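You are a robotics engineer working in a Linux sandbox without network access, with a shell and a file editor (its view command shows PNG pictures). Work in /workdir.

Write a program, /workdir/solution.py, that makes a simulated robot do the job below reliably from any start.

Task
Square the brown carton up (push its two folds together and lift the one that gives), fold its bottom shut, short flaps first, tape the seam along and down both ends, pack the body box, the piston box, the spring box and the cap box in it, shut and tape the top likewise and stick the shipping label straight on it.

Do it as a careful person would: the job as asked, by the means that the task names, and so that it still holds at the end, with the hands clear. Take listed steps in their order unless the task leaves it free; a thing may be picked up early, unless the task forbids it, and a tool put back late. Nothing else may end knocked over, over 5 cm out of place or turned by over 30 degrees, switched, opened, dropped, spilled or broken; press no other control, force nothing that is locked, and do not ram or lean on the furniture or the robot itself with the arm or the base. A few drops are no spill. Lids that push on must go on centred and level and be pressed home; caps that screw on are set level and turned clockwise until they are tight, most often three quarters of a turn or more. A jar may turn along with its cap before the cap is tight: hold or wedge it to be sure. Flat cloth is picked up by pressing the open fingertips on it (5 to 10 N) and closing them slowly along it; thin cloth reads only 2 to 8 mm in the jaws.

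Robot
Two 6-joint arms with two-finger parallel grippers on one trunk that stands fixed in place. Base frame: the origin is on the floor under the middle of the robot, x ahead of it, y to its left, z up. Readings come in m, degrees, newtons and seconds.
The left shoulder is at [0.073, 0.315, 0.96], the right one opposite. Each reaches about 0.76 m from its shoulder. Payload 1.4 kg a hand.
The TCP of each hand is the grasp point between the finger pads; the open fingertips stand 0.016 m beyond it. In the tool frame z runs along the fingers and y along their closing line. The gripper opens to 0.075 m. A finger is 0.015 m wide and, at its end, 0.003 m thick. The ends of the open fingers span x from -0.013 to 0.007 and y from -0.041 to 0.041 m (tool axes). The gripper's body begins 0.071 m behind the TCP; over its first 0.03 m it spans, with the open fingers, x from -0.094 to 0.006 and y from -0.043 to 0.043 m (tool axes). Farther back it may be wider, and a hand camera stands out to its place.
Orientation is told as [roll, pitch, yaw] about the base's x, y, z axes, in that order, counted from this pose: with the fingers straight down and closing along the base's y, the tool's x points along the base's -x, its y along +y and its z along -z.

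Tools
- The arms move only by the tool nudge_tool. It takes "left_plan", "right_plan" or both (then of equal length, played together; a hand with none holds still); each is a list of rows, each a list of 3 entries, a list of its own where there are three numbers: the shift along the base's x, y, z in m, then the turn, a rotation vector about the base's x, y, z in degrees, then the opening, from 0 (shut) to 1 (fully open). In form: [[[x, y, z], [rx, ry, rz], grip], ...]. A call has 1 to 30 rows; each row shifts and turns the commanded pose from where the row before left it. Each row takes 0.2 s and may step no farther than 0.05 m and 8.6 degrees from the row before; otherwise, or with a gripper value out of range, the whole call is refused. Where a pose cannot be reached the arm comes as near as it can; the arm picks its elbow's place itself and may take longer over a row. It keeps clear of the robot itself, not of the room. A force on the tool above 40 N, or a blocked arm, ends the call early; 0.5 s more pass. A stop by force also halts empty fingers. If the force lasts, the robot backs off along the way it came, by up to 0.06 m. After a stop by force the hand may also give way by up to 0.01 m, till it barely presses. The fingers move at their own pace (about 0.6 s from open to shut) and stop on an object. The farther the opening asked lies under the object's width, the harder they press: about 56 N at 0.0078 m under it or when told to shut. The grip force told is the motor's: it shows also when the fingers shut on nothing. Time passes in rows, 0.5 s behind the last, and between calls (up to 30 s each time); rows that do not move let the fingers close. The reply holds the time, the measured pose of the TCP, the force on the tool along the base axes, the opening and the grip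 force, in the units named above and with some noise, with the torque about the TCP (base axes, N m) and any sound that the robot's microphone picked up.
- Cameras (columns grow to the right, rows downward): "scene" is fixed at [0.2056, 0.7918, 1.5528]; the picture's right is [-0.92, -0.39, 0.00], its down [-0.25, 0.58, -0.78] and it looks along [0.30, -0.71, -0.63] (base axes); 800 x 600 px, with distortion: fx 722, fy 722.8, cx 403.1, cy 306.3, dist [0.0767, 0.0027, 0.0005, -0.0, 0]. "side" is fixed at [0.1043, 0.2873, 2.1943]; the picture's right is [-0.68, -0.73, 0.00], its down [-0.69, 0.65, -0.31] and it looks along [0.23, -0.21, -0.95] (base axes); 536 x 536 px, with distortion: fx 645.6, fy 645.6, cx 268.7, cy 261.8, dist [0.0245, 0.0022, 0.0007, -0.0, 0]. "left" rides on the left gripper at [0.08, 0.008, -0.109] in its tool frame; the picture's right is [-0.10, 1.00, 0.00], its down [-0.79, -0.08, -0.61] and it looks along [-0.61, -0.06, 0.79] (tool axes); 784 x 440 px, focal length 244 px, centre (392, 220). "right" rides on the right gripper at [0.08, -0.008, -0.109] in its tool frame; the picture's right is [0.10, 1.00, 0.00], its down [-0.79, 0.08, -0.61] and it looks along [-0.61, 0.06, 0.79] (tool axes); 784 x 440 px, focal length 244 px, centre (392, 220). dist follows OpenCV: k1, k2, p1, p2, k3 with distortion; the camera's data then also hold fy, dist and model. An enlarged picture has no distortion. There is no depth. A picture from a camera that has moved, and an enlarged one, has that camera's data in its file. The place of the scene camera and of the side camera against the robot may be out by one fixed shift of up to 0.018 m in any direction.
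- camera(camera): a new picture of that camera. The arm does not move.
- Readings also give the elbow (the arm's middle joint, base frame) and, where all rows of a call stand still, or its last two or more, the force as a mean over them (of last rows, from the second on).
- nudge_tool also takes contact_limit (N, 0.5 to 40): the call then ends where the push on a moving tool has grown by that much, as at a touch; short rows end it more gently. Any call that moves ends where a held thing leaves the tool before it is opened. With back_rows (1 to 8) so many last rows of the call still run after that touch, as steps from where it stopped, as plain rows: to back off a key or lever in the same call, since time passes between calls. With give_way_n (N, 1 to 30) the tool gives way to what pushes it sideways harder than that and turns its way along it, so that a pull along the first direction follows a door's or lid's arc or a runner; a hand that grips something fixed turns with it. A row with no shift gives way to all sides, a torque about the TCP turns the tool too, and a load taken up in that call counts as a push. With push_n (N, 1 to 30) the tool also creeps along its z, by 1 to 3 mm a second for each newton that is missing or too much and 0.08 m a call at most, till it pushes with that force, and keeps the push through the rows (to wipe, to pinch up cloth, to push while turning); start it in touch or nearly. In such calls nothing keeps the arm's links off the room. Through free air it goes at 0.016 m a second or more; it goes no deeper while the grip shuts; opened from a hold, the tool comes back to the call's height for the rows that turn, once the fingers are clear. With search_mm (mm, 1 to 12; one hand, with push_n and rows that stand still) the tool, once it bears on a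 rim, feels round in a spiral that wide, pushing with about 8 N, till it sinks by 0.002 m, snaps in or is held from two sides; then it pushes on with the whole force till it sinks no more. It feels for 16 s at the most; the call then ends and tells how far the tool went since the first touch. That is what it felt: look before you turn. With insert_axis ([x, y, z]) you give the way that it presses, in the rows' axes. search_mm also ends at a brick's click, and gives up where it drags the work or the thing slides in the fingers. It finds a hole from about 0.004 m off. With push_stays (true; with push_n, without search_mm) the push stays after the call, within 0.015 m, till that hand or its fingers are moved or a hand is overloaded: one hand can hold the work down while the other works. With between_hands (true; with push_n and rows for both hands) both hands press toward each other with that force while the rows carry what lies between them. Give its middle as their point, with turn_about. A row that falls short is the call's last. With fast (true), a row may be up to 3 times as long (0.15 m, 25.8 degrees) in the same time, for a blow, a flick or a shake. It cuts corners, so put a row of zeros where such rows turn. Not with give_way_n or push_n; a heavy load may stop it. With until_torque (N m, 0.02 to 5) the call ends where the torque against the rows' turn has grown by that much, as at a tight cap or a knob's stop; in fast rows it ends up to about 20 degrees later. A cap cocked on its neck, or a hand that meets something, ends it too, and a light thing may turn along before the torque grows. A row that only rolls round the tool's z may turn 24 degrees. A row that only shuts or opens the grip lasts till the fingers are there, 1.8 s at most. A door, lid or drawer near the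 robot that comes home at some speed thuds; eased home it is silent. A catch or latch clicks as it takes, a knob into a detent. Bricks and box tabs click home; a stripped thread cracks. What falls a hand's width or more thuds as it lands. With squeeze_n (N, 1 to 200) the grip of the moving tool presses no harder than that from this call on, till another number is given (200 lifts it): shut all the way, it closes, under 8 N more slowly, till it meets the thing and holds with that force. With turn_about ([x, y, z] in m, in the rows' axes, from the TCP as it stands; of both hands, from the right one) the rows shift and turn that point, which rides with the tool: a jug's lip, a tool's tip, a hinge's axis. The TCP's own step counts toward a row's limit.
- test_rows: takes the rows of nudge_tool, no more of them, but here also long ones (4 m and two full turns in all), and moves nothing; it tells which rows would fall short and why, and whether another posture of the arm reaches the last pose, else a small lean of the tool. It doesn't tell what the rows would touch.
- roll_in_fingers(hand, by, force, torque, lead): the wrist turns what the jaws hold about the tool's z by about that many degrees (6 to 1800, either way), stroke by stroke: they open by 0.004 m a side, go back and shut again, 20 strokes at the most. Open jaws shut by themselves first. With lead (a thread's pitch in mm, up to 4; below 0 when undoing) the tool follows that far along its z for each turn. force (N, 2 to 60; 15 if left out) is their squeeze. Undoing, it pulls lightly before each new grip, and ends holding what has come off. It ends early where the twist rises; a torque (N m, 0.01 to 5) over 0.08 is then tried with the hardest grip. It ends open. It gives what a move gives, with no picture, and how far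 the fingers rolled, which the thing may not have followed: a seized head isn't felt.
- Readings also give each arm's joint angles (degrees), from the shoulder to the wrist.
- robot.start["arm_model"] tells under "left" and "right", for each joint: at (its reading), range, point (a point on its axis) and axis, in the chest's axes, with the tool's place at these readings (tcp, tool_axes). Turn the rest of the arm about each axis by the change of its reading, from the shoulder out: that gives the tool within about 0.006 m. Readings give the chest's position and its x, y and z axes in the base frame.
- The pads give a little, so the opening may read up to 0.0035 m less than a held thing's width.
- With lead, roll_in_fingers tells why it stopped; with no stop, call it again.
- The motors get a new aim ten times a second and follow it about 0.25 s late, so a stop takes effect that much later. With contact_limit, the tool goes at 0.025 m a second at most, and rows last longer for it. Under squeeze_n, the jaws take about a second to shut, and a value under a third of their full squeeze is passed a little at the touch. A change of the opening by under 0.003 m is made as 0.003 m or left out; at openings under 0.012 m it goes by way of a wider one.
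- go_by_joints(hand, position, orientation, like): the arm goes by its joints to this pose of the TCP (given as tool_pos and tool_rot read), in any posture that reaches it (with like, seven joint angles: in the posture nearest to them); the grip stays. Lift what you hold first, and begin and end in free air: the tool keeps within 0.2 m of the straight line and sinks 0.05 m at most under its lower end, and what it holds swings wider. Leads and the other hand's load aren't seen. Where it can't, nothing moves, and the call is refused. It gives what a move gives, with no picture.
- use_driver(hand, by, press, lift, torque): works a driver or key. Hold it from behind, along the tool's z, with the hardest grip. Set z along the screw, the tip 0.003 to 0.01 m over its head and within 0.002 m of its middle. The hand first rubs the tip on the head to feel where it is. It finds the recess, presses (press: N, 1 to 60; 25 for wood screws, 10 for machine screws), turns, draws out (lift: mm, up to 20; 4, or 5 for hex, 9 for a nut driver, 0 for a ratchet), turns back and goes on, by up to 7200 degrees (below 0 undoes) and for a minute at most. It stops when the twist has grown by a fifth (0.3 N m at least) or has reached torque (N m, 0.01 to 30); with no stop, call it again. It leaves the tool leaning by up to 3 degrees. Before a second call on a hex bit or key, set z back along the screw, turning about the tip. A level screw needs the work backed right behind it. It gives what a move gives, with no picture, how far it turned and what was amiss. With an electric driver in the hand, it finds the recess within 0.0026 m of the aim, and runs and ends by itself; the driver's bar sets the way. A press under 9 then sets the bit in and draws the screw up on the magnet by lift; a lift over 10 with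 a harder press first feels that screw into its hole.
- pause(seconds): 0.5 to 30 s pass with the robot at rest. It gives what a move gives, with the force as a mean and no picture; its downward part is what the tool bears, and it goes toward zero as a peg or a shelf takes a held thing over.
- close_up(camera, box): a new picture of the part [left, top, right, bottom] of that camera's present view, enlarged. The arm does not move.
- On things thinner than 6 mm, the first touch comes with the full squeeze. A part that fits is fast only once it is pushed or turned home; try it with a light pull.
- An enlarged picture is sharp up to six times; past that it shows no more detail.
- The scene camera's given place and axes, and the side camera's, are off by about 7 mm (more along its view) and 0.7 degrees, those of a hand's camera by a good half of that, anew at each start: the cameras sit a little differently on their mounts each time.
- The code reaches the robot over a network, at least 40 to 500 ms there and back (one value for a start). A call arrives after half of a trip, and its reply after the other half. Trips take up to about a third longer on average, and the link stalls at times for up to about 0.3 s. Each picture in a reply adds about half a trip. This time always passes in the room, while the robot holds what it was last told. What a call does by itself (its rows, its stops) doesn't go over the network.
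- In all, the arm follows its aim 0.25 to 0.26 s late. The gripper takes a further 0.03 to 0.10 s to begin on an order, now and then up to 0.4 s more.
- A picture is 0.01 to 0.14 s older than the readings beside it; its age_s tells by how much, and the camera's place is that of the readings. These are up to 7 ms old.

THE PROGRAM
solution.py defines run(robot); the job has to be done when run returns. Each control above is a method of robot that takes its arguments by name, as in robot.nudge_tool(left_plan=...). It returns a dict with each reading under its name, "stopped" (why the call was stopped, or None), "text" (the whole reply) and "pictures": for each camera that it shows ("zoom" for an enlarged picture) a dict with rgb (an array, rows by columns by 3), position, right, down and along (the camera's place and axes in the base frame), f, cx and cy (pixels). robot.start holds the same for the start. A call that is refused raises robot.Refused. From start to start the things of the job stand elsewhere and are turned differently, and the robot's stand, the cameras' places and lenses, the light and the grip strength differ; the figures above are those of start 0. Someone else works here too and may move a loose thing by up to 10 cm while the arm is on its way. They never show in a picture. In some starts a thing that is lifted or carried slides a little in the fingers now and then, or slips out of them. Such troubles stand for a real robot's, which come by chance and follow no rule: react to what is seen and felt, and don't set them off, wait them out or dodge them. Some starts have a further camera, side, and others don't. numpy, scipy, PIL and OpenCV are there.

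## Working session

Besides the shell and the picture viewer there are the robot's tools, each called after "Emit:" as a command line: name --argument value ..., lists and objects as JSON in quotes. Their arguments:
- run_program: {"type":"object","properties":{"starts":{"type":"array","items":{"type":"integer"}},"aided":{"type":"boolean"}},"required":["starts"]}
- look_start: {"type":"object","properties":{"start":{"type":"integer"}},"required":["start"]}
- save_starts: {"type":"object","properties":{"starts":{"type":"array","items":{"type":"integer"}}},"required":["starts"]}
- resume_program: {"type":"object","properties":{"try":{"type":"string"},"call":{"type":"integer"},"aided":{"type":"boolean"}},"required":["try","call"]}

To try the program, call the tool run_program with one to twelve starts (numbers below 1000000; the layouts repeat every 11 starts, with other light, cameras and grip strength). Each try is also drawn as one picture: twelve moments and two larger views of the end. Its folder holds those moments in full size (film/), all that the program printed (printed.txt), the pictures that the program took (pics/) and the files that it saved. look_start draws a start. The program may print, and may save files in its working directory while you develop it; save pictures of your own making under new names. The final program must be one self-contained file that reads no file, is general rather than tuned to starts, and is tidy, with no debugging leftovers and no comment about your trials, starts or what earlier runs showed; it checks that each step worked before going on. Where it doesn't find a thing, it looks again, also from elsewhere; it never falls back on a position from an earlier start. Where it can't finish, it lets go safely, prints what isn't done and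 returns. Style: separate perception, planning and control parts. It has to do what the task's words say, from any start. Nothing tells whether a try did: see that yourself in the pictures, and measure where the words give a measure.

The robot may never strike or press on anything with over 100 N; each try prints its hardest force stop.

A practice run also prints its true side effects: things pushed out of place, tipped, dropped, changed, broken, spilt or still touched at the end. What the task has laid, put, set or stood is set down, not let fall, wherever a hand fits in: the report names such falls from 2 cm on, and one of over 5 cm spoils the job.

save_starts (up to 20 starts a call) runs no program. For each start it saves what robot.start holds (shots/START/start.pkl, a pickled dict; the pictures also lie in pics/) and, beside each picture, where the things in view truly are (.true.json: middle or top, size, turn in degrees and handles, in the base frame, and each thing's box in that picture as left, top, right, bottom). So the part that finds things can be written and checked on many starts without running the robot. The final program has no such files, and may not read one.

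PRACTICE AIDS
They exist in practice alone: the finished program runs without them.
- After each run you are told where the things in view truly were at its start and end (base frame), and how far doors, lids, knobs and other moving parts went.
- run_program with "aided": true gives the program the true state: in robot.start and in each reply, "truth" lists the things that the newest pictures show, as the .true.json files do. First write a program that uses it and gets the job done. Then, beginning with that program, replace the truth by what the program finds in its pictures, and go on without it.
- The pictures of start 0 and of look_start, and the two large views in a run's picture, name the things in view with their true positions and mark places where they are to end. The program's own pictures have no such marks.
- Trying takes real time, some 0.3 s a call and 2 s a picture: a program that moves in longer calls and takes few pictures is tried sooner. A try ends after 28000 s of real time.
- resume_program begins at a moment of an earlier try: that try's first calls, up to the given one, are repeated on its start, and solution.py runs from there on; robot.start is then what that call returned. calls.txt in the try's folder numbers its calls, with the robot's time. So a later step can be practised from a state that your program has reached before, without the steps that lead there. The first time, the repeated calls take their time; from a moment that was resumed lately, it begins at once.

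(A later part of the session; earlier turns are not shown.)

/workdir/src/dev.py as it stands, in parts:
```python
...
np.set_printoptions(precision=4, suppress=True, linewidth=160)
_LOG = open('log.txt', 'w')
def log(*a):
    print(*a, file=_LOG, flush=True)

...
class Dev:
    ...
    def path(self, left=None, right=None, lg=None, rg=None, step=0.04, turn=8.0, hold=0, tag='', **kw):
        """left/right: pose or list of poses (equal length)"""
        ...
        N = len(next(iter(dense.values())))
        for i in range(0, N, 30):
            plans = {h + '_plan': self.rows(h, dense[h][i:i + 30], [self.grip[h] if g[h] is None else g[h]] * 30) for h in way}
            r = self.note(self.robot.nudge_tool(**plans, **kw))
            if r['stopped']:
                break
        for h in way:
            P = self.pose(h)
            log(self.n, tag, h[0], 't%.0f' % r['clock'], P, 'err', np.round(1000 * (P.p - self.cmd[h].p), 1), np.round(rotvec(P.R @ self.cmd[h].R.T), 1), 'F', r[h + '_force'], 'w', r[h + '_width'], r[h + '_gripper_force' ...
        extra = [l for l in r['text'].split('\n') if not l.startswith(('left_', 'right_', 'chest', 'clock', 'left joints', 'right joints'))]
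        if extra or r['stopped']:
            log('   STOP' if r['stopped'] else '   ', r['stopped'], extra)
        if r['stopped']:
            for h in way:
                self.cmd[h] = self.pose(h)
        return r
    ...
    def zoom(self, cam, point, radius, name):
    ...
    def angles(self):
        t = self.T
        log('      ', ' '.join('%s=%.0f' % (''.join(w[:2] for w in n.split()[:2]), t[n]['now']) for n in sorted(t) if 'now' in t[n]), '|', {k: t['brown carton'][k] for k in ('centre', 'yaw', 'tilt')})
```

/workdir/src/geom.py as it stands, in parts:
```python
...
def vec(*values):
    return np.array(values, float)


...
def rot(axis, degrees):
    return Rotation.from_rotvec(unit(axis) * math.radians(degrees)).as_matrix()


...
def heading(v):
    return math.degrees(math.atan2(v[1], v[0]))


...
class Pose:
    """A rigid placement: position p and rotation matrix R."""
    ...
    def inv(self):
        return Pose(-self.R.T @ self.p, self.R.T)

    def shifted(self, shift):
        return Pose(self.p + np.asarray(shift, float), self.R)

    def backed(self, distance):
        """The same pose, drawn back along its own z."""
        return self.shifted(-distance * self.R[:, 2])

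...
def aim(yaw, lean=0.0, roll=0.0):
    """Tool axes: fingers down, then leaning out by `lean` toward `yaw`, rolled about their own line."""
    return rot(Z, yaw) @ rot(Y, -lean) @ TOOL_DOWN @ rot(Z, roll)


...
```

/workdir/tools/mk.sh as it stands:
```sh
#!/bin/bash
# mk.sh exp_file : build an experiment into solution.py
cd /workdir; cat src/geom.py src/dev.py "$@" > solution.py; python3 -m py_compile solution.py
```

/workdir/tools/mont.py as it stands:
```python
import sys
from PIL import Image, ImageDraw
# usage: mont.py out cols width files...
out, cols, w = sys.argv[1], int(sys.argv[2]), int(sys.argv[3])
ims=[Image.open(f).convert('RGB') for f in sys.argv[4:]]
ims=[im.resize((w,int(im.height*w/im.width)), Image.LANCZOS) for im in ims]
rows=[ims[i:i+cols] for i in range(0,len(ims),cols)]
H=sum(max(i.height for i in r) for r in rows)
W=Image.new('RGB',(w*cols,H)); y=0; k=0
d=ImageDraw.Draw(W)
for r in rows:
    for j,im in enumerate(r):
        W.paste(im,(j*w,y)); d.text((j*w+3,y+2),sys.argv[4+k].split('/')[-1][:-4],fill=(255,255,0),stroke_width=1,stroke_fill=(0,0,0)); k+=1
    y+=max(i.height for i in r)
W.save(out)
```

View /workdir/tmp/m.png

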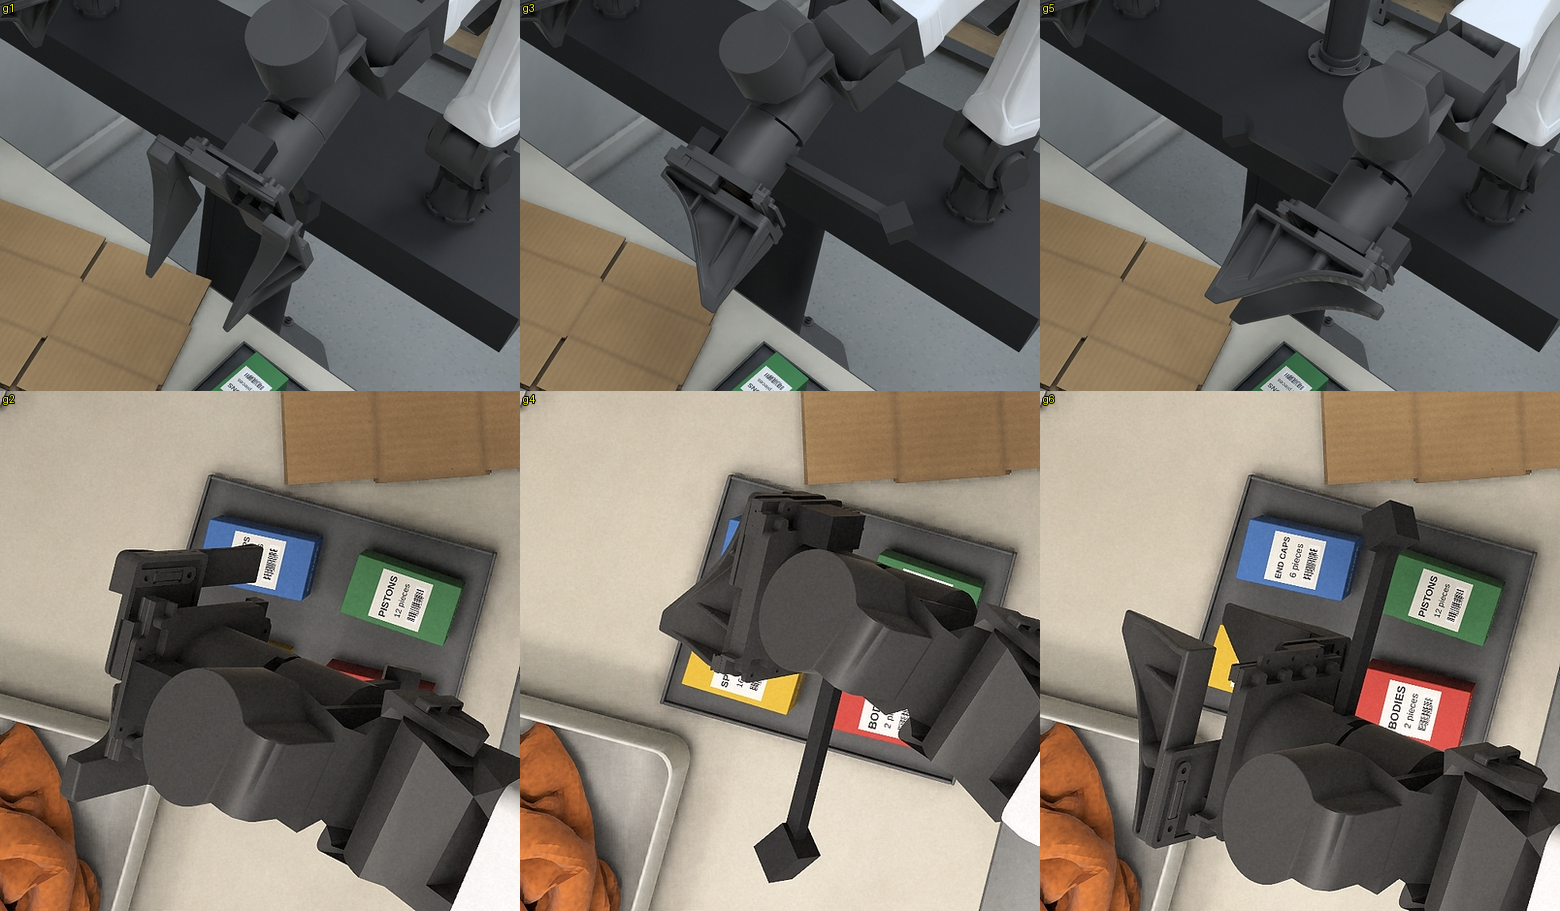

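View /workdir/tmp/m2.png

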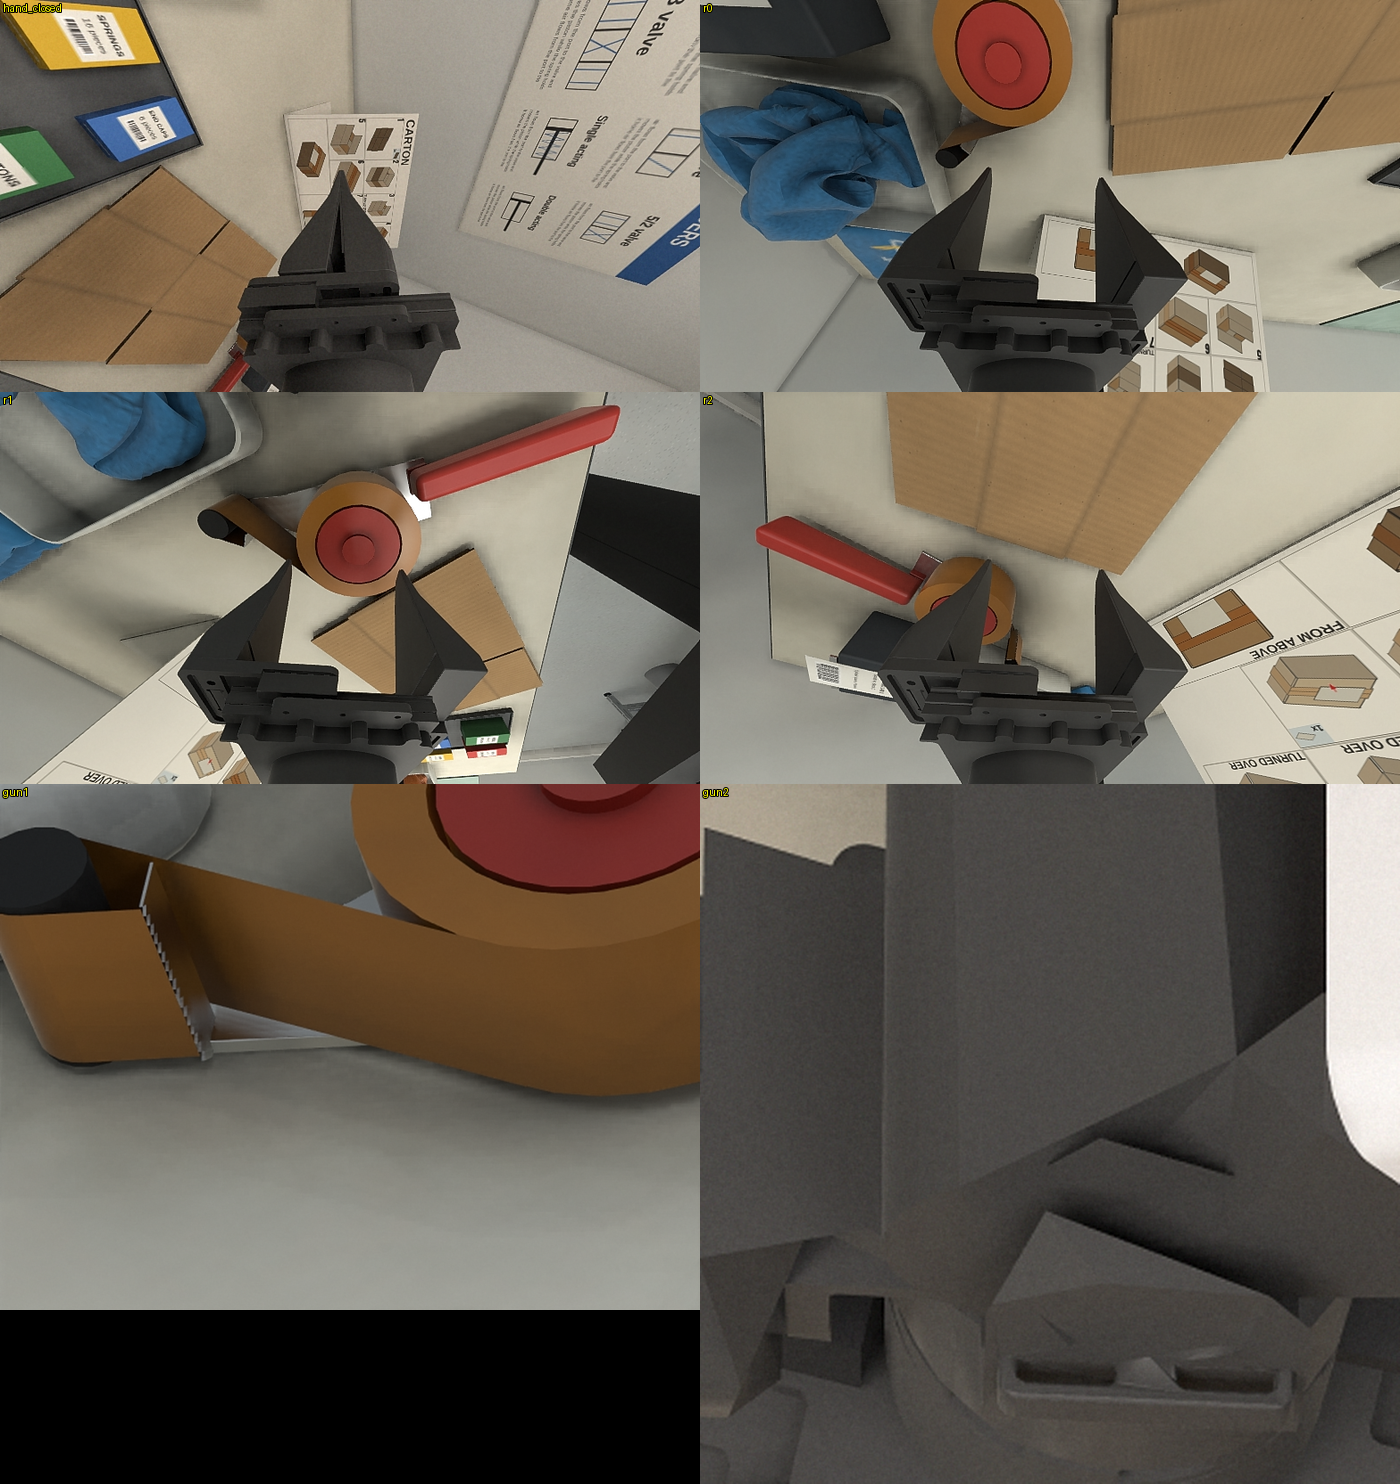

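```bash
cd /workdir && cat > tmp/t.py <<'EOF'
import sys; sys.path.insert(0,'src')
from geom import *
import pickle,json,glob,collections
np.set_printoptions(precision=4,suppress=True)
acc=collections.defaultdict(list)
for i in range(20):
    T={}
    for f in glob.glob(f'shots/{i}/pics/*.true.json'):
        for t in json.load(open(f))['things']: T[t['name']]=t
    c=T['brown carton']
    a=np.array(T['brown carton back wall']['centre'])-np.array(T['brown carton left wall']['centre'])
    C=Pose(c['centre'],rot(Z,heading(a)))
    for n,t in T.items():
        if 'carton' in n:
            for k in('centre','pivot','top'):
                if k in t: acc[n[13:],k].append(C.inv()*t[k])
            if 'axis' in t: acc[n[13:],'axis'].append(C.R.T@t['axis'])
for k in sorted(acc): print(k,np.mean(acc[k],0),len(acc[k]))
EOF
python3 tmp/t.py
```

```text
Traceback (most recent call last):
  File "/workdir/tmp/t.py", line 11, in <module>
    a=np.array(T['brown carton back wall']['centre'])-np.array(T['brown carton left wall']['centre'])
               ~^^^^^^^^^^^^^^^^^^^^^^^^^^
KeyError: 'brown carton back wall'
```

```bash
cd /workdir && sed -i "s/    c=T\['brown carton'\]/    c=T['brown carton']\n    if 'brown carton back wall' not in T or 'brown carton left wall' not in T: continue/" tmp/t.py && python3 tmp/t.py
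```

```text
('', 'centre') [0. 0. 0.] 16
('back bottom flap', 'axis') [ 0.9994 -0.0002  0.    ] 15
('back bottom flap', 'centre') [ 0.15   -0.0863  0.009 ] 15
('back bottom flap', 'pivot') [ 0.1501 -0.0481  0.009 ] 15
('back top flap', 'axis') [-0.9998  0.0002  0.    ] 16
('back top flap', 'centre') [0.1499 0.0863 0.0091] 16
('back top flap', 'pivot') [0.15   0.0482 0.0091] 16
('back wall', 'axis') [-0.0002 -0.9998 -0.0006] 16
('back wall', 'centre') [0.15  0.    0.009] 16
('back wall', 'pivot') [ 0.2551 -0.0002  0.0071] 16
('front bottom flap', 'axis') [-0.9998  0.0002  0.    ] 16
('front bottom flap', 'centre') [-0.0001 -0.0862  0.    ] 16
('front bottom flap', 'pivot') [-0.0001 -0.0481  0.    ] 16
('front top flap', 'axis') [ 0.9995 -0.0003  0.    ] 11
('front top flap', 'centre') [0.0002 0.0865 0.0001] 11
('front top flap', 'pivot') [0.0001 0.0483 0.    ] 11
('inside', 'top') [ 0.     -0.0421  0.0761] 16
('left bottom flap', 'axis') [ 0.9996 -0.0008  0.0306] 16
('left bottom flap', 'centre') [-0.03   -0.0823  0.006 ] 16
('left bottom flap', 'pivot') [-0.0301 -0.0442  0.006 ] 16
('left top flap', 'axis') [-0.9996  0.0005 -0.0308] 13
('left top flap', 'centre') [-0.0299  0.0826  0.0061] 13
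('left top flap', 'pivot') [-0.03    0.0443  0.0061] 13
('left wall', 'axis') [-0.0002 -0.9998 -0.0006] 16
('left wall', 'centre') [-0.0299  0.      0.0061] 16
('left wall', 'pivot') [0.0449 0.     0.0071] 16
('right bottom flap', 'axis') [-1.      0.0018 -0.03  ] 6
('right bottom flap', 'centre') [ 0.1796 -0.0829  0.002 ] 6
('right bottom flap', 'pivot') [ 0.1797 -0.0443  0.002 ] 6
('right top flap', 'axis') [ 1.0024 -0.0092  0.04  ] 1
('right top flap', 'centre') [0.1797 0.0816 0.003 ] 1
('right top flap', 'pivot') [0.1792 0.0437 0.003 ] 1
```

```bash
cd /workdir
cat > exp/e2.py <<'EOF'
def run(robot):
    d = Dev(robot)
    c = d.T['brown carton']
    C = Pose(c['centre'], rot(Z, c['yaw']))
    ex, ey = C.R[:,0], C.R[:,1]
    RL = rot(ey, -45) @ aim(heading(ey), 5)
    RR = rot(ey, 45) @ aim(heading(ey), 5)
    if RL[:,2] @ ex < 0: RL, RR = RR, RL
    def tip(p, R): return Pose(C * p, R).backed(0.016)
    d.path(left=tip(vec(-0.118,0,0.15),RL), right=tip(vec(0.268,0,0.15),RR), lg=0, rg=0)
    d.path(left=tip(vec(-0.118,0,0.02),RL), right=tip(vec(0.268,0,0.02),RR), hold=2)
    d.zoom('side', C*vec(0.07,0,0.03), 0.25, 'a0')
    d.path(left=tip(vec(-0.118,0,-0.004),RL), right=tip(vec(0.268,0,-0.004),RR), step=0.008, hold=2)
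    d.path(left=tip(vec(-0.107,0,-0.002),RL), right=tip(vec(0.245,0,-0.002),RR), step=0.005, hold=2)
    d.zoom('scene', C*vec(0.07,0,0.03), 0.2, 'a1'); d.angles()
    def at(th):
        k = min(th/60,1)
        r = 0.15 - 0.010 - 0.012*k
        return tip(vec(0.105+r*math.cos(math.radians(th))+0.004*k,0,-0.002+r*math.sin(math.radians(th))), RR)
    d.path(right=[at(t) for t in range(3,31,3)], hold=1)
    d.zoom('scene', C*vec(0.07,0,0.03), 0.2, 'a2'); d.angles()
    d.path(right=[at(t) for t in range(35,91,5)], hold=1)
    d.zoom('scene', C*vec(0.07,0,0.03), 0.2, 'a3'); d.angles()
    d.path(right=at(90).shifted(0.08*ex), hold=3)
    d.zoom('scene', C*vec(0.07,0,0.03), 0.2, 'a4'); d.angles()
    robot.pause(seconds=10)
    d.zoom('scene', C*vec(0.07,0,0.03), 0.2, 'a5'); d.angles()
EOF
tools/mk.sh exp/e2.py
cat > tools/last.sh <<'EOF'
#!/bin/bash
# last.sh [cols width files...] : print log of newest run and make a montage
cd /workdir/runs; cd $(ls | sort | tail -1); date; pwd; [ -z "$NOLOG" ] && cut -c1-${CUT:-230} log.txt | tail -${TAIL:-60}
if [ $# -gt 2 ]; then c=$1; w=$2; shift 2; python3 /workdir/tools/mont.py /workdir/tmp/m.png $c $w $(ls $@); fi
EOF
chmod +x tools/last.sh
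```

```text
(no output)
```

Emit:
run_program --starts '[6]' --aided true

```text
start 6: the program ran to its end; ended at 29 s after 14 calls; force stops 0; side effects: spares cap is still touched; picture: runs/004_start6/film.png
truly, at the start (base frame, m): brown carton middle [0.403, 0.165, 0.742], turned -90.0 degrees; body box middle [0.337, 0.437, 0.762], turned -88.0 degrees; brown carton inside top [0.361, 0.165, 0.818], turned -90.0 degrees; piston box middle [0.337, 0.349, 0.762], turned -93.0 degrees; spring box middle [0.459, 0.437, 0.762], turned -91.0 degrees; cap box middle [0.459, 0.349, 0.762], turned -87.0 degrees; shipping label middle [0.377, -0.33, 0.815], turned -90.0 degrees; brown carton back bottom flap middle [0.317, 0.015, 0.751], turned to 0.0 degrees (shut 90.0, open 0.0); brown carton back wall middle [0.403, 0.015, 0.751], turned to 178.0 degrees (shut 90.0, open 0.0); brown carton front bottom flap middle [0.317, 0.165, 0.742], turned to 0.0 degrees (shut 90.0, open 0.0); brown carton left bottom flap middle [0.321, 0.195, 0.748], turned to 0.0 degrees (shut 90.0, open 0.0); grey goods tray middle [0.398, 0.393, 0.745], turned -90.0 degrees; brown carton left wall middle [0.403, 0.195, 0.748], turned to 2.0 degrees (shut 90.0, open 0.0); brown carton back top flap middle [0.49, 0.015, 0.751], turned to 0.0 degrees (shut 90.0, open 0.0); brown carton front top flap middle [0.49, 0.165, 0.742], turned to 0.0 degrees (shut 90.0, open 0.0); brown carton left top flap middle [0.486, 0.195, 0.748], turned to 0.0 degrees (shut 90.0, open 0.0)
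truly, at the end (base frame, m): brown carton middle [0.403, 0.165, 0.742], turned -90.0 degrees; body box middle [0.337, 0.437, 0.762], turned -88.0 degrees; brown carton inside top [0.361, 0.165, 0.818], turned -90.0 degrees; piston box middle [0.337, 0.349, 0.762], turned -93.0 degrees; spring box middle [0.459, 0.437, 0.762], turned -91.0 degrees; cap box middle [0.46, 0.343, 0.767], turned -86.0 degrees; shipping label middle [0.377, -0.33, 0.815], turned -90.0 degrees; brown carton left wall middle [0.403, 0.195, 0.748], turned to 2.0 degrees (shut 90.0, open 0.0); grey goods tray middle [0.398, 0.393, 0.745], turned -90.0 degrees; brown carton left top flap middle [0.486, 0.195, 0.748], turned to 0.0 degrees (shut 90.0, open 0.0); brown carton left bottom flap middle [0.321, 0.195, 0.748], turned to 0.0 degrees (shut 90.0, open 0.0); brown carton right wall middle [0.403, -0.015, 0.744], turned to 2.0 degrees (shut 90.0, open 0.0); brown carton back wall middle [0.403, 0.015, 0.751], turned to 178.0 degrees (shut 90.0, open 0.0); brown carton front top flap middle [0.49, 0.165, 0.742], turned to 0.0 degrees (shut 90.0, open 0.0); brown carton front bottom flap middle [0.317, 0.165, 0.742], turned to 0.0 degrees (shut 90.0, open 0.0); brown carton right bottom flap middle [0.321, -0.015, 0.744], turned to -0.0 degrees (shut 90.0, open 0.0)
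truly, parts that move: brown carton back bottom flap turns from 90 (shut) to 0 (open) degrees: 0 at the start, 0 to 0 on the way, 0 at the end; brown carton back wall turns from 90 (shut) to 0 (open) degrees: 178 at the start, 178 to 178 on the way, 178 at the end; brown carton front bottom flap turns from 90 (shut) to 0 (open) degrees: 0 at the start, 0 to 0 on the way, 0 at the end; brown carton left bottom flap turns from 90 (shut) to 0 (open) degrees: 0 at the start, 0 to 0 on the way, 0 at the end; brown carton left wall turns from 90 (shut) to 0 (open) degrees: 2 at the start, 2 to 2 on the way, 2 at the end; brown carton back top flap turns from 90 (shut) to 0 (open) degrees: 0 at the start, 0 to 0 on the way, 0 at the end; brown carton front top flap turns from 90 (shut) to 0 (open) degrees: 0 at the start, 0 to 0 on the way, 0 at the end; brown carton left top flap turns from 90 (shut) to 0 (open) degrees: 0 at the start, 0 to 0 on the way, 0 at the end
```

```bash
cd /workdir; tools/last.sh 3 500 'a?.png'
```

```text
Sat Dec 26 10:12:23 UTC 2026
/workdir/runs/004_start6
1  l t2 Pose([0.3989, 0.2975, 0.9055], [-44.6, -3.2, 3.7]) err [-2.7  3.2  2.2] [0.5 0.4 0.2] F [-1.8, -0.9, -0.1] w 0.0 45.5
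1  r t2 Pose([0.4019, -0.1149, 0.9099], [44.5, -4.0, -4.0]) err [ 0.3 -0.6  6.6] [-0.6 -0.4 -0.5] F [-1.6, -1.0, 1.3] w 0.0 45.7
2  l t4 Pose([0.4025, 0.2988, 0.7791], [-44.4, -3.9, 3.6]) err [0.9 4.5 5.8] [ 0.7 -0.3  0.1] F [0.2, 1.0, 0.3] w 0.0 45.5
2  r t4 Pose([0.4039, -0.1147, 0.7782], [44.6, -4.0, -3.8]) err [ 2.3 -0.4  4.9] [-0.5 -0.4 -0.3] F [0.1, -0.8, 0.5] w 0.0 45.2
4  l t6 Pose([0.4036, 0.2909, 0.7689], [-47.3, -3.8, 4.2]) err [ 2.  -3.4 19.6] [-2.2 -0.4  0.5] F [-1.1, -1.0, 6.5] w 0.0 45.1
4  r t6 Pose([0.4048, -0.1051, 0.7742], [48.7, -4.6, -2.7]) err [ 3.2  9.2 24.9] [ 3.5 -1.3  1.1] F [-2.4, -1.4, 8.3] w 0.0 45.9
5  l t8 Pose([0.4055, 0.2847, 0.7675], [-47.2, -3.5, 4.6]) err [ 3.9  1.4 16.2] [-2.1 -0.1  0.9] F [0.7, 1.7, 5.9] w 0.0 45.9
5  r t8 Pose([0.4119, -0.0897, 0.7724], [48.0, -5.8, -3.5]) err [10.3  1.6 21.1] [ 2.7 -2.4  0.3] F [-2.6, -2.8, 7.7] w 0.0 44.9
       babo=0 bato=0 bawa=178 frbo=0 frto=0 lebo=0 leto=0 lewa=2 | {'centre': [0.403, 0.165, 0.742], 'yaw': -90.0, 'tilt': 0}
7  r t11 Pose([0.3982, -0.0708, 0.8115], [45.2, -2.7, -3.2]) err [-3.4 -1.5 -6.8] [0.1 0.8 0.3] F [0.3, -0.9, -0.5] w 0.0 45.4
       babo=0 bato=0 bawa=178 frbo=0 frto=0 lebo=0 leto=0 lewa=2 | {'centre': [0.403, 0.165, 0.742], 'yaw': -90.0, 'tilt': 0}
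9  r t15 Pose([0.4005, 0.0436, 0.8823], [45.6, -3.8, -3.2]) err [-1.1 -1.1  3. ] [ 0.5 -0.3  0.4] F [-1.0, -1.6, 0.1] w 0.0 45.3
       babo=0 bato=0 bawa=178 frbo=0 frto=0 lebo=0 leto=0 lewa=2 | {'centre': [0.403, 0.165, 0.742], 'yaw': -90.0, 'tilt': 0}
11  r t17 Pose([0.4054, -0.031, 0.8724], [44.6, -3.5, -4.0]) err [ 3.8  4.3 -6.9] [-0.5  0.1 -0.5] F [1.3, -0.3, -0.5] w 0.0 45.8
       babo=0 bato=0 bawa=178 frbo=0 frto=0 lebo=0 leto=0 lewa=2 | {'centre': [0.403, 0.165, 0.742], 'yaw': -90.0, 'tilt': 0}
       babo=0 bato=0 bawa=178 frbo=0 frto=0 lebo=0 leto=0 lewa=2 | {'centre': [0.403, 0.165, 0.742], 'yaw': -90.0, 'tilt': 0}
```

View /workdir/tmp/m.png

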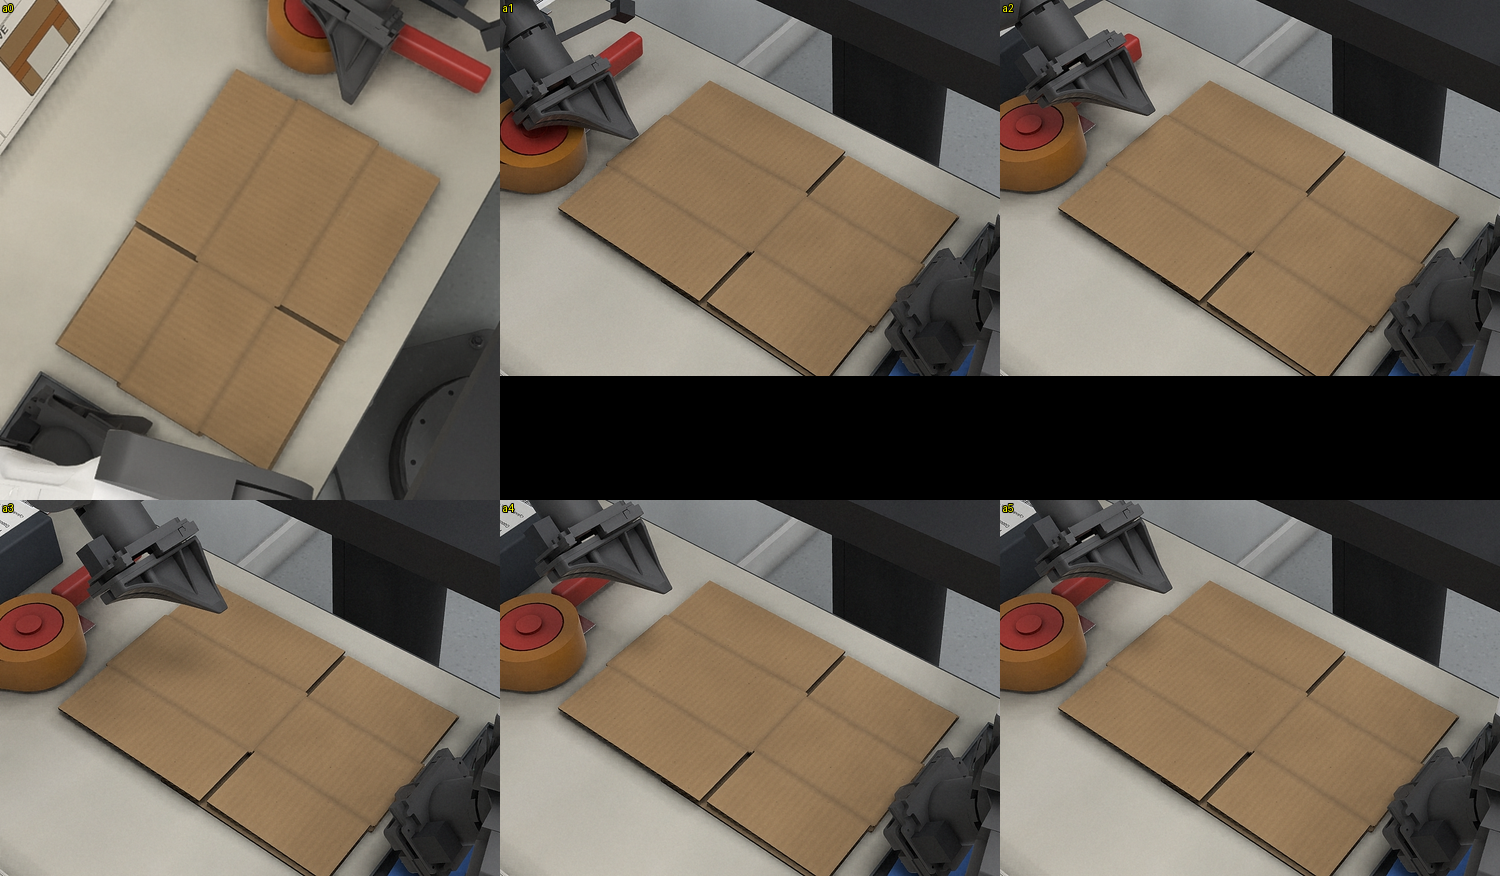

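```bash
cd /workdir && python3 - <<'EOF'
s=open('src/dev.py').read()
s=s.replace("import pickle\n","import pickle, time\n_T0 = time.time()\n",1)
s=s.replace("'t%.0f' % r['clock'],","'t%.0f/%.0f' % (r['clock'], time.time() - _T0),")
s=s.replace("_LOG = open('log.txt', 'w')","_LOG = open('log.txt', 'w')\nprint('began', time.strftime('%H:%M:%S'), file=_LOG)")
open('src/dev.py','w').write(s)
EOF
cat > exp/e2.py <<'EOF'
def run(robot):
    d = Dev(robot)
    c = d.T['brown carton']
    C = Pose(c['centre'], rot(Z, c['yaw']))
    ex, ey = C.R[:,0], C.R[:,1]
    RL = rot(ey, -20) @ aim(heading(ey), 0)
    def RR(lean): return rot(ey, lean) @ aim(heading(ey), 0)
    def tip(p, R): return Pose(C * p, R).backed(0.016)
    d.path(left=tip(vec(-0.118,0,0.15),RL), right=tip(vec(0.268,0,0.15),RR(10)), lg=0, rg=0)
    d.path(left=tip(vec(-0.118,0,0.02),RL), right=tip(vec(0.268,0,0.02),RR(10)), hold=2)
    d.path(left=tip(vec(-0.118,0,-0.008),RL), right=tip(vec(0.268,0,-0.008),RR(10)), step=0.008, hold=2)
    d.path(left=tip(vec(-0.100,0,-0.006),RL), right=tip(vec(0.240,0,-0.004),RR(10)), step=0.005, hold=2)
    d.zoom('scene', C*vec(0.07,0,0.03), 0.2, 'a1'); d.angles()
    def at(th):
        k = min(th/60,1)
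        r = 0.15 - 0.015 - 0.012*k
        return tip(vec(0.105+r*math.cos(math.radians(th))+0.004*k,0,-0.004+r*math.sin(math.radians(th))), RR(10+35*k))
    d.path(right=[at(t) for t in range(3,31,3)], hold=1)
    d.zoom('scene', C*vec(0.07,0,0.03), 0.2, 'a2'); d.angles()
    d.path(right=[at(t) for t in range(35,91,5)], hold=1)
    d.zoom('scene', C*vec(0.07,0,0.03), 0.2, 'a3'); d.angles()
    d.path(right=at(90).shifted(0.08*ex), hold=3)
    d.zoom('scene', C*vec(0.07,0,0.03), 0.2, 'a4'); d.angles()
    log('pause', time.time()-_T0)
    robot.pause(seconds=10)
    log('pause', time.time()-_T0)
    d.zoom('scene', C*vec(0.07,0,0.03), 0.2, 'a5'); d.angles()
    log('end', time.time()-_T0)
EOF
tools/mk.sh exp/e2.py
```

```text
(no output)
```

Emit:
run_program --starts '[7,6]' --aided true

```text
start 7: the program ran to its end; ended at 30 s after 13 calls; force stops 0; side effects: carton is still touched; picture: runs/005_start7/film.png
truly, at the start (base frame, m): brown carton middle [0.422, 0.057, 0.742], turned -72.0 degrees; body box middle [0.387, 0.341, 0.762], turned -89.0 degrees; brown carton inside top [0.382, 0.043, 0.818], turned -72.0 degrees; piston box middle [0.385, 0.253, 0.762], turned -94.0 degrees; spring box middle [0.509, 0.339, 0.762], turned -92.0 degrees; cap box middle [0.507, 0.251, 0.762], turned -88.0 degrees; shipping label middle [0.429, -0.471, 0.815], turned -83.0 degrees; brown carton front bottom flap middle [0.34, 0.03, 0.742], turned to 0.0 degrees (shut 90.0, open 0.0); brown carton left bottom flap middle [0.335, 0.059, 0.748], turned to 0.0 degrees (shut 90.0, open 0.0); brown carton back bottom flap middle [0.387, -0.113, 0.751], turned to 0.0 degrees (shut 90.0, open 0.0); brown carton left wall middle [0.413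, 0.085, 0.748], turned to 2.0 degrees (shut 90.0, open 0.0); brown carton back wall middle [0.469, -0.086, 0.751], turned to 178.0 degrees (shut 90.0, open 0.0); grey goods tray middle [0.447, 0.296, 0.745], turned -91.0 degrees; brown carton left top flap middle [0.491, 0.111, 0.748], turned to 0.0 degrees (shut 90.0, open 0.0); brown carton front top flap middle [0.504, 0.084, 0.742], turned to 0.0 degrees (shut 90.0, open 0.0); brown carton back top flap middle [0.551, -0.059, 0.751], turned to 0.0 degrees (shut 90.0, open 0.0)
truly, at the end (base frame, m): brown carton middle [0.421, 0.062, 0.745], turned -72.0 degrees; body box middle [0.387, 0.341, 0.762], turned -89.0 degrees; brown carton inside top [0.382, 0.046, 0.822], turned -72.0 degrees; piston box middle [0.385, 0.253, 0.762], turned -94.0 degrees; spring box middle [0.509, 0.339, 0.762], turned -92.0 degrees; cap box middle [0.507, 0.251, 0.762], turned -88.0 degrees; shipping label middle [0.429, -0.471, 0.815], turned -83.0 degrees; brown carton left wall middle [0.411, 0.09, 0.753], turned to 2.0 degrees (shut 90.0, open 0.0); brown carton left top flap middle [0.49, 0.116, 0.753], turned to 0.0 degrees (shut 90.0, open 0.0); brown carton left bottom flap middle [0.333, 0.064, 0.753], turned to 0.0 degrees (shut 90.0, open 0.0); brown carton back wall middle [0.468, -0.081, 0.749], turned to 178.0 degrees (shut 90.0, open 0.0); brown carton front top flap middle [0.503, 0.089, 0.745], turned to -0.0 degrees (shut 90.0, open 0.0); grey goods tray middle [0.447, 0.296, 0.745], turned -91.0 degrees; brown carton front bottom flap middle [0.339, 0.035, 0.745], turned to -0.0 degrees (shut 90.0, open 0.0); brown carton back bottom flap middle [0.386, -0.108, 0.749], turned to 0.0 degrees (shut 90.0, open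 0.0); brown carton right bottom flap middle [0.399, -0.135, 0.742], turned to 0.0 degrees (shut 90.0, open 0.0)
truly, parts that move: brown carton front bottom flap turns from 90 (shut) to 0 (open) degrees: 0 at the start, 0 to 0 on the way, -0 at the end; brown carton left bottom flap turns from 90 (shut) to 0 (open) degrees: 0 at the start, 0 to 0 on the way, 0 at the end; brown carton back bottom flap turns from 90 (shut) to 0 (open) degrees: 0 at the start, 0 to 0 on the way, 0 at the end; brown carton left wall turns from 90 (shut) to 0 (open) degrees: 2 at the start, 2 to 2 on the way, 2 at the end; brown carton back wall turns from 90 (shut) to 0 (open) degrees: 178 at the start, 178 to 178 on the way, 178 at the end; brown carton left top flap turns from 90 (shut) to 0 (open) degrees: 0 at the start, 0 to 0 on the way, 0 at the end; brown carton front top flap turns from 90 (shut) to 0 (open) degrees: 0 at the start, 0 to 0 on the way, -0 at the end; brown carton back top flap turns from 90 (shut) to 0 (open) degrees: 0 at the start, 0 to 0 on the way, 0 at the end

start 6: the program ran to its end; ended at 28 s after 13 calls; force stops 0; side effects: carton right is still touched; carton left is still touched; picture: runs/005_start6/film.png
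truly, at the start (base frame, m): brown carton middle [0.403, 0.165, 0.742], turned -90.0 degrees; body box middle [0.337, 0.437, 0.762], turned -88.0 degrees; brown carton inside top [0.361, 0.165, 0.818], turned -90.0 degrees; piston box middle [0.337, 0.349, 0.762], turned -93.0 degrees; spring box middle [0.459, 0.437, 0.762], turned -91.0 degrees; cap box middle [0.459, 0.349, 0.762], turned -87.0 degrees; shipping label middle [0.377, -0.33, 0.815], turned -90.0 degrees; brown carton back bottom flap middle [0.317, 0.015, 0.751], turned to 0.0 degrees (shut 90.0, open 0.0); brown carton back wall middle [0.403, 0.015, 0.751], turned to 178.0 degrees (shut 90.0, open 0.0); brown carton front bottom flap middle [0.317, 0.165, 0.742], turned to 0.0 degrees (shut 90.0, open 0.0); brown carton left bottom flap middle [0.321, 0.195, 0.748], turned to 0.0 degrees (shut 90.0, open 0.0); grey goods tray middle [0.398, 0.393, 0.745], turned -90.0 degrees; brown carton left wall middle [0.403, 0.195, 0.748], turned to 2.0 degrees (shut 90.0, open 0.0); brown carton back top flap middle [0.49, 0.015, 0.751], turned to 0.0 degrees (shut 90.0, open 0.0); brown carton front top flap middle [0.49, 0.165, 0.742], turned to 0.0 degrees (shut 90.0, open 0.0); brown carton left top flap middle [0.486, 0.195, 0.748], turned to 0.0 degrees (shut 90.0, open 0.0)
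truly, at the end (base frame, m): brown carton middle [0.405, 0.205, 0.773], turned -91.0 degrees; body box middle [0.336, 0.456, 0.762], turned -87.0 degrees; brown carton inside top [0.363, 0.229, 0.847], turned -91.0 degrees; piston box middle [0.337, 0.369, 0.762], turned -92.0 degrees; spring box middle [0.458, 0.458, 0.762], turned -90.0 degrees; cap box middle [0.459, 0.37, 0.762], turned -86.0 degrees; shipping label middle [0.377, -0.33, 0.815], turned -90.0 degrees; brown carton left wall middle [0.405, 0.235, 0.771], turned to 2.1 degrees (shut 90.0, open 0.0); brown carton right wall middle [0.401, 0.034, 0.831], turned to 2.1 degrees (shut 90.0, open 0.0); grey goods tray middle [0.397, 0.414, 0.745], turned -89.0 degrees; brown carton left top flap middle [0.488, 0.234, 0.771], turned to 0.0 degrees (shut 90.0, open 0.0); brown carton left bottom flap middle [0.323, 0.237, 0.771], turned to 0.0 degrees (shut 90.0, open 0.0); brown carton back wall middle [0.402, 0.065, 0.828], turned to 177.9 degrees (shut 90.0, open 0.0); brown carton right bottom flap middle [0.319, 0.036, 0.83], turned to -0.0 degrees (shut 90.0, open 0.0); brown carton front top flap middle [0.491, 0.203, 0.773], turned to 0.0 degrees (shut 90.0, open 0.0); brown carton front bottom flap middle [0.318, 0.206, 0.773], turned to -0.0 degrees (shut 90.0, open 0.0)
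truly, parts that move: brown carton back bottom flap turns from 90 (shut) to 0 (open) degrees: 0 at the start, 0 to 0 on the way, 0 at the end; brown carton back wall turns from 90 (shut) to 0 (open) degrees: 178 at the start, 177.9 to 178 on the way, 177.9 at the end; brown carton front bottom flap turns from 90 (shut) to 0 (open) degrees: 0 at the start, 0 to 0 on the way, -0 at the end; brown carton left bottom flap turns from 90 (shut) to 0 (open) degrees: 0 at the start, 0 to 0 on the way, 0 at the end; brown carton left wall turns from 90 (shut) to 0 (open) degrees: 2 at the start, 2 to 2.1 on the way, 2.1 at the end; brown carton back top flap turns from 90 (shut) to 0 (open) degrees: 0 at the start, 0 to 0 on the way, 0 at the end; brown carton front top flap turns from 90 (shut) to 0 (open) degrees: 0 at the start, 0 to 0 on the way, 0 at the end; brown carton left top flap turns from 90 (shut) to 0 (open) degrees: 0 at the start, 0 to 0 on the way, 0 at the end
```

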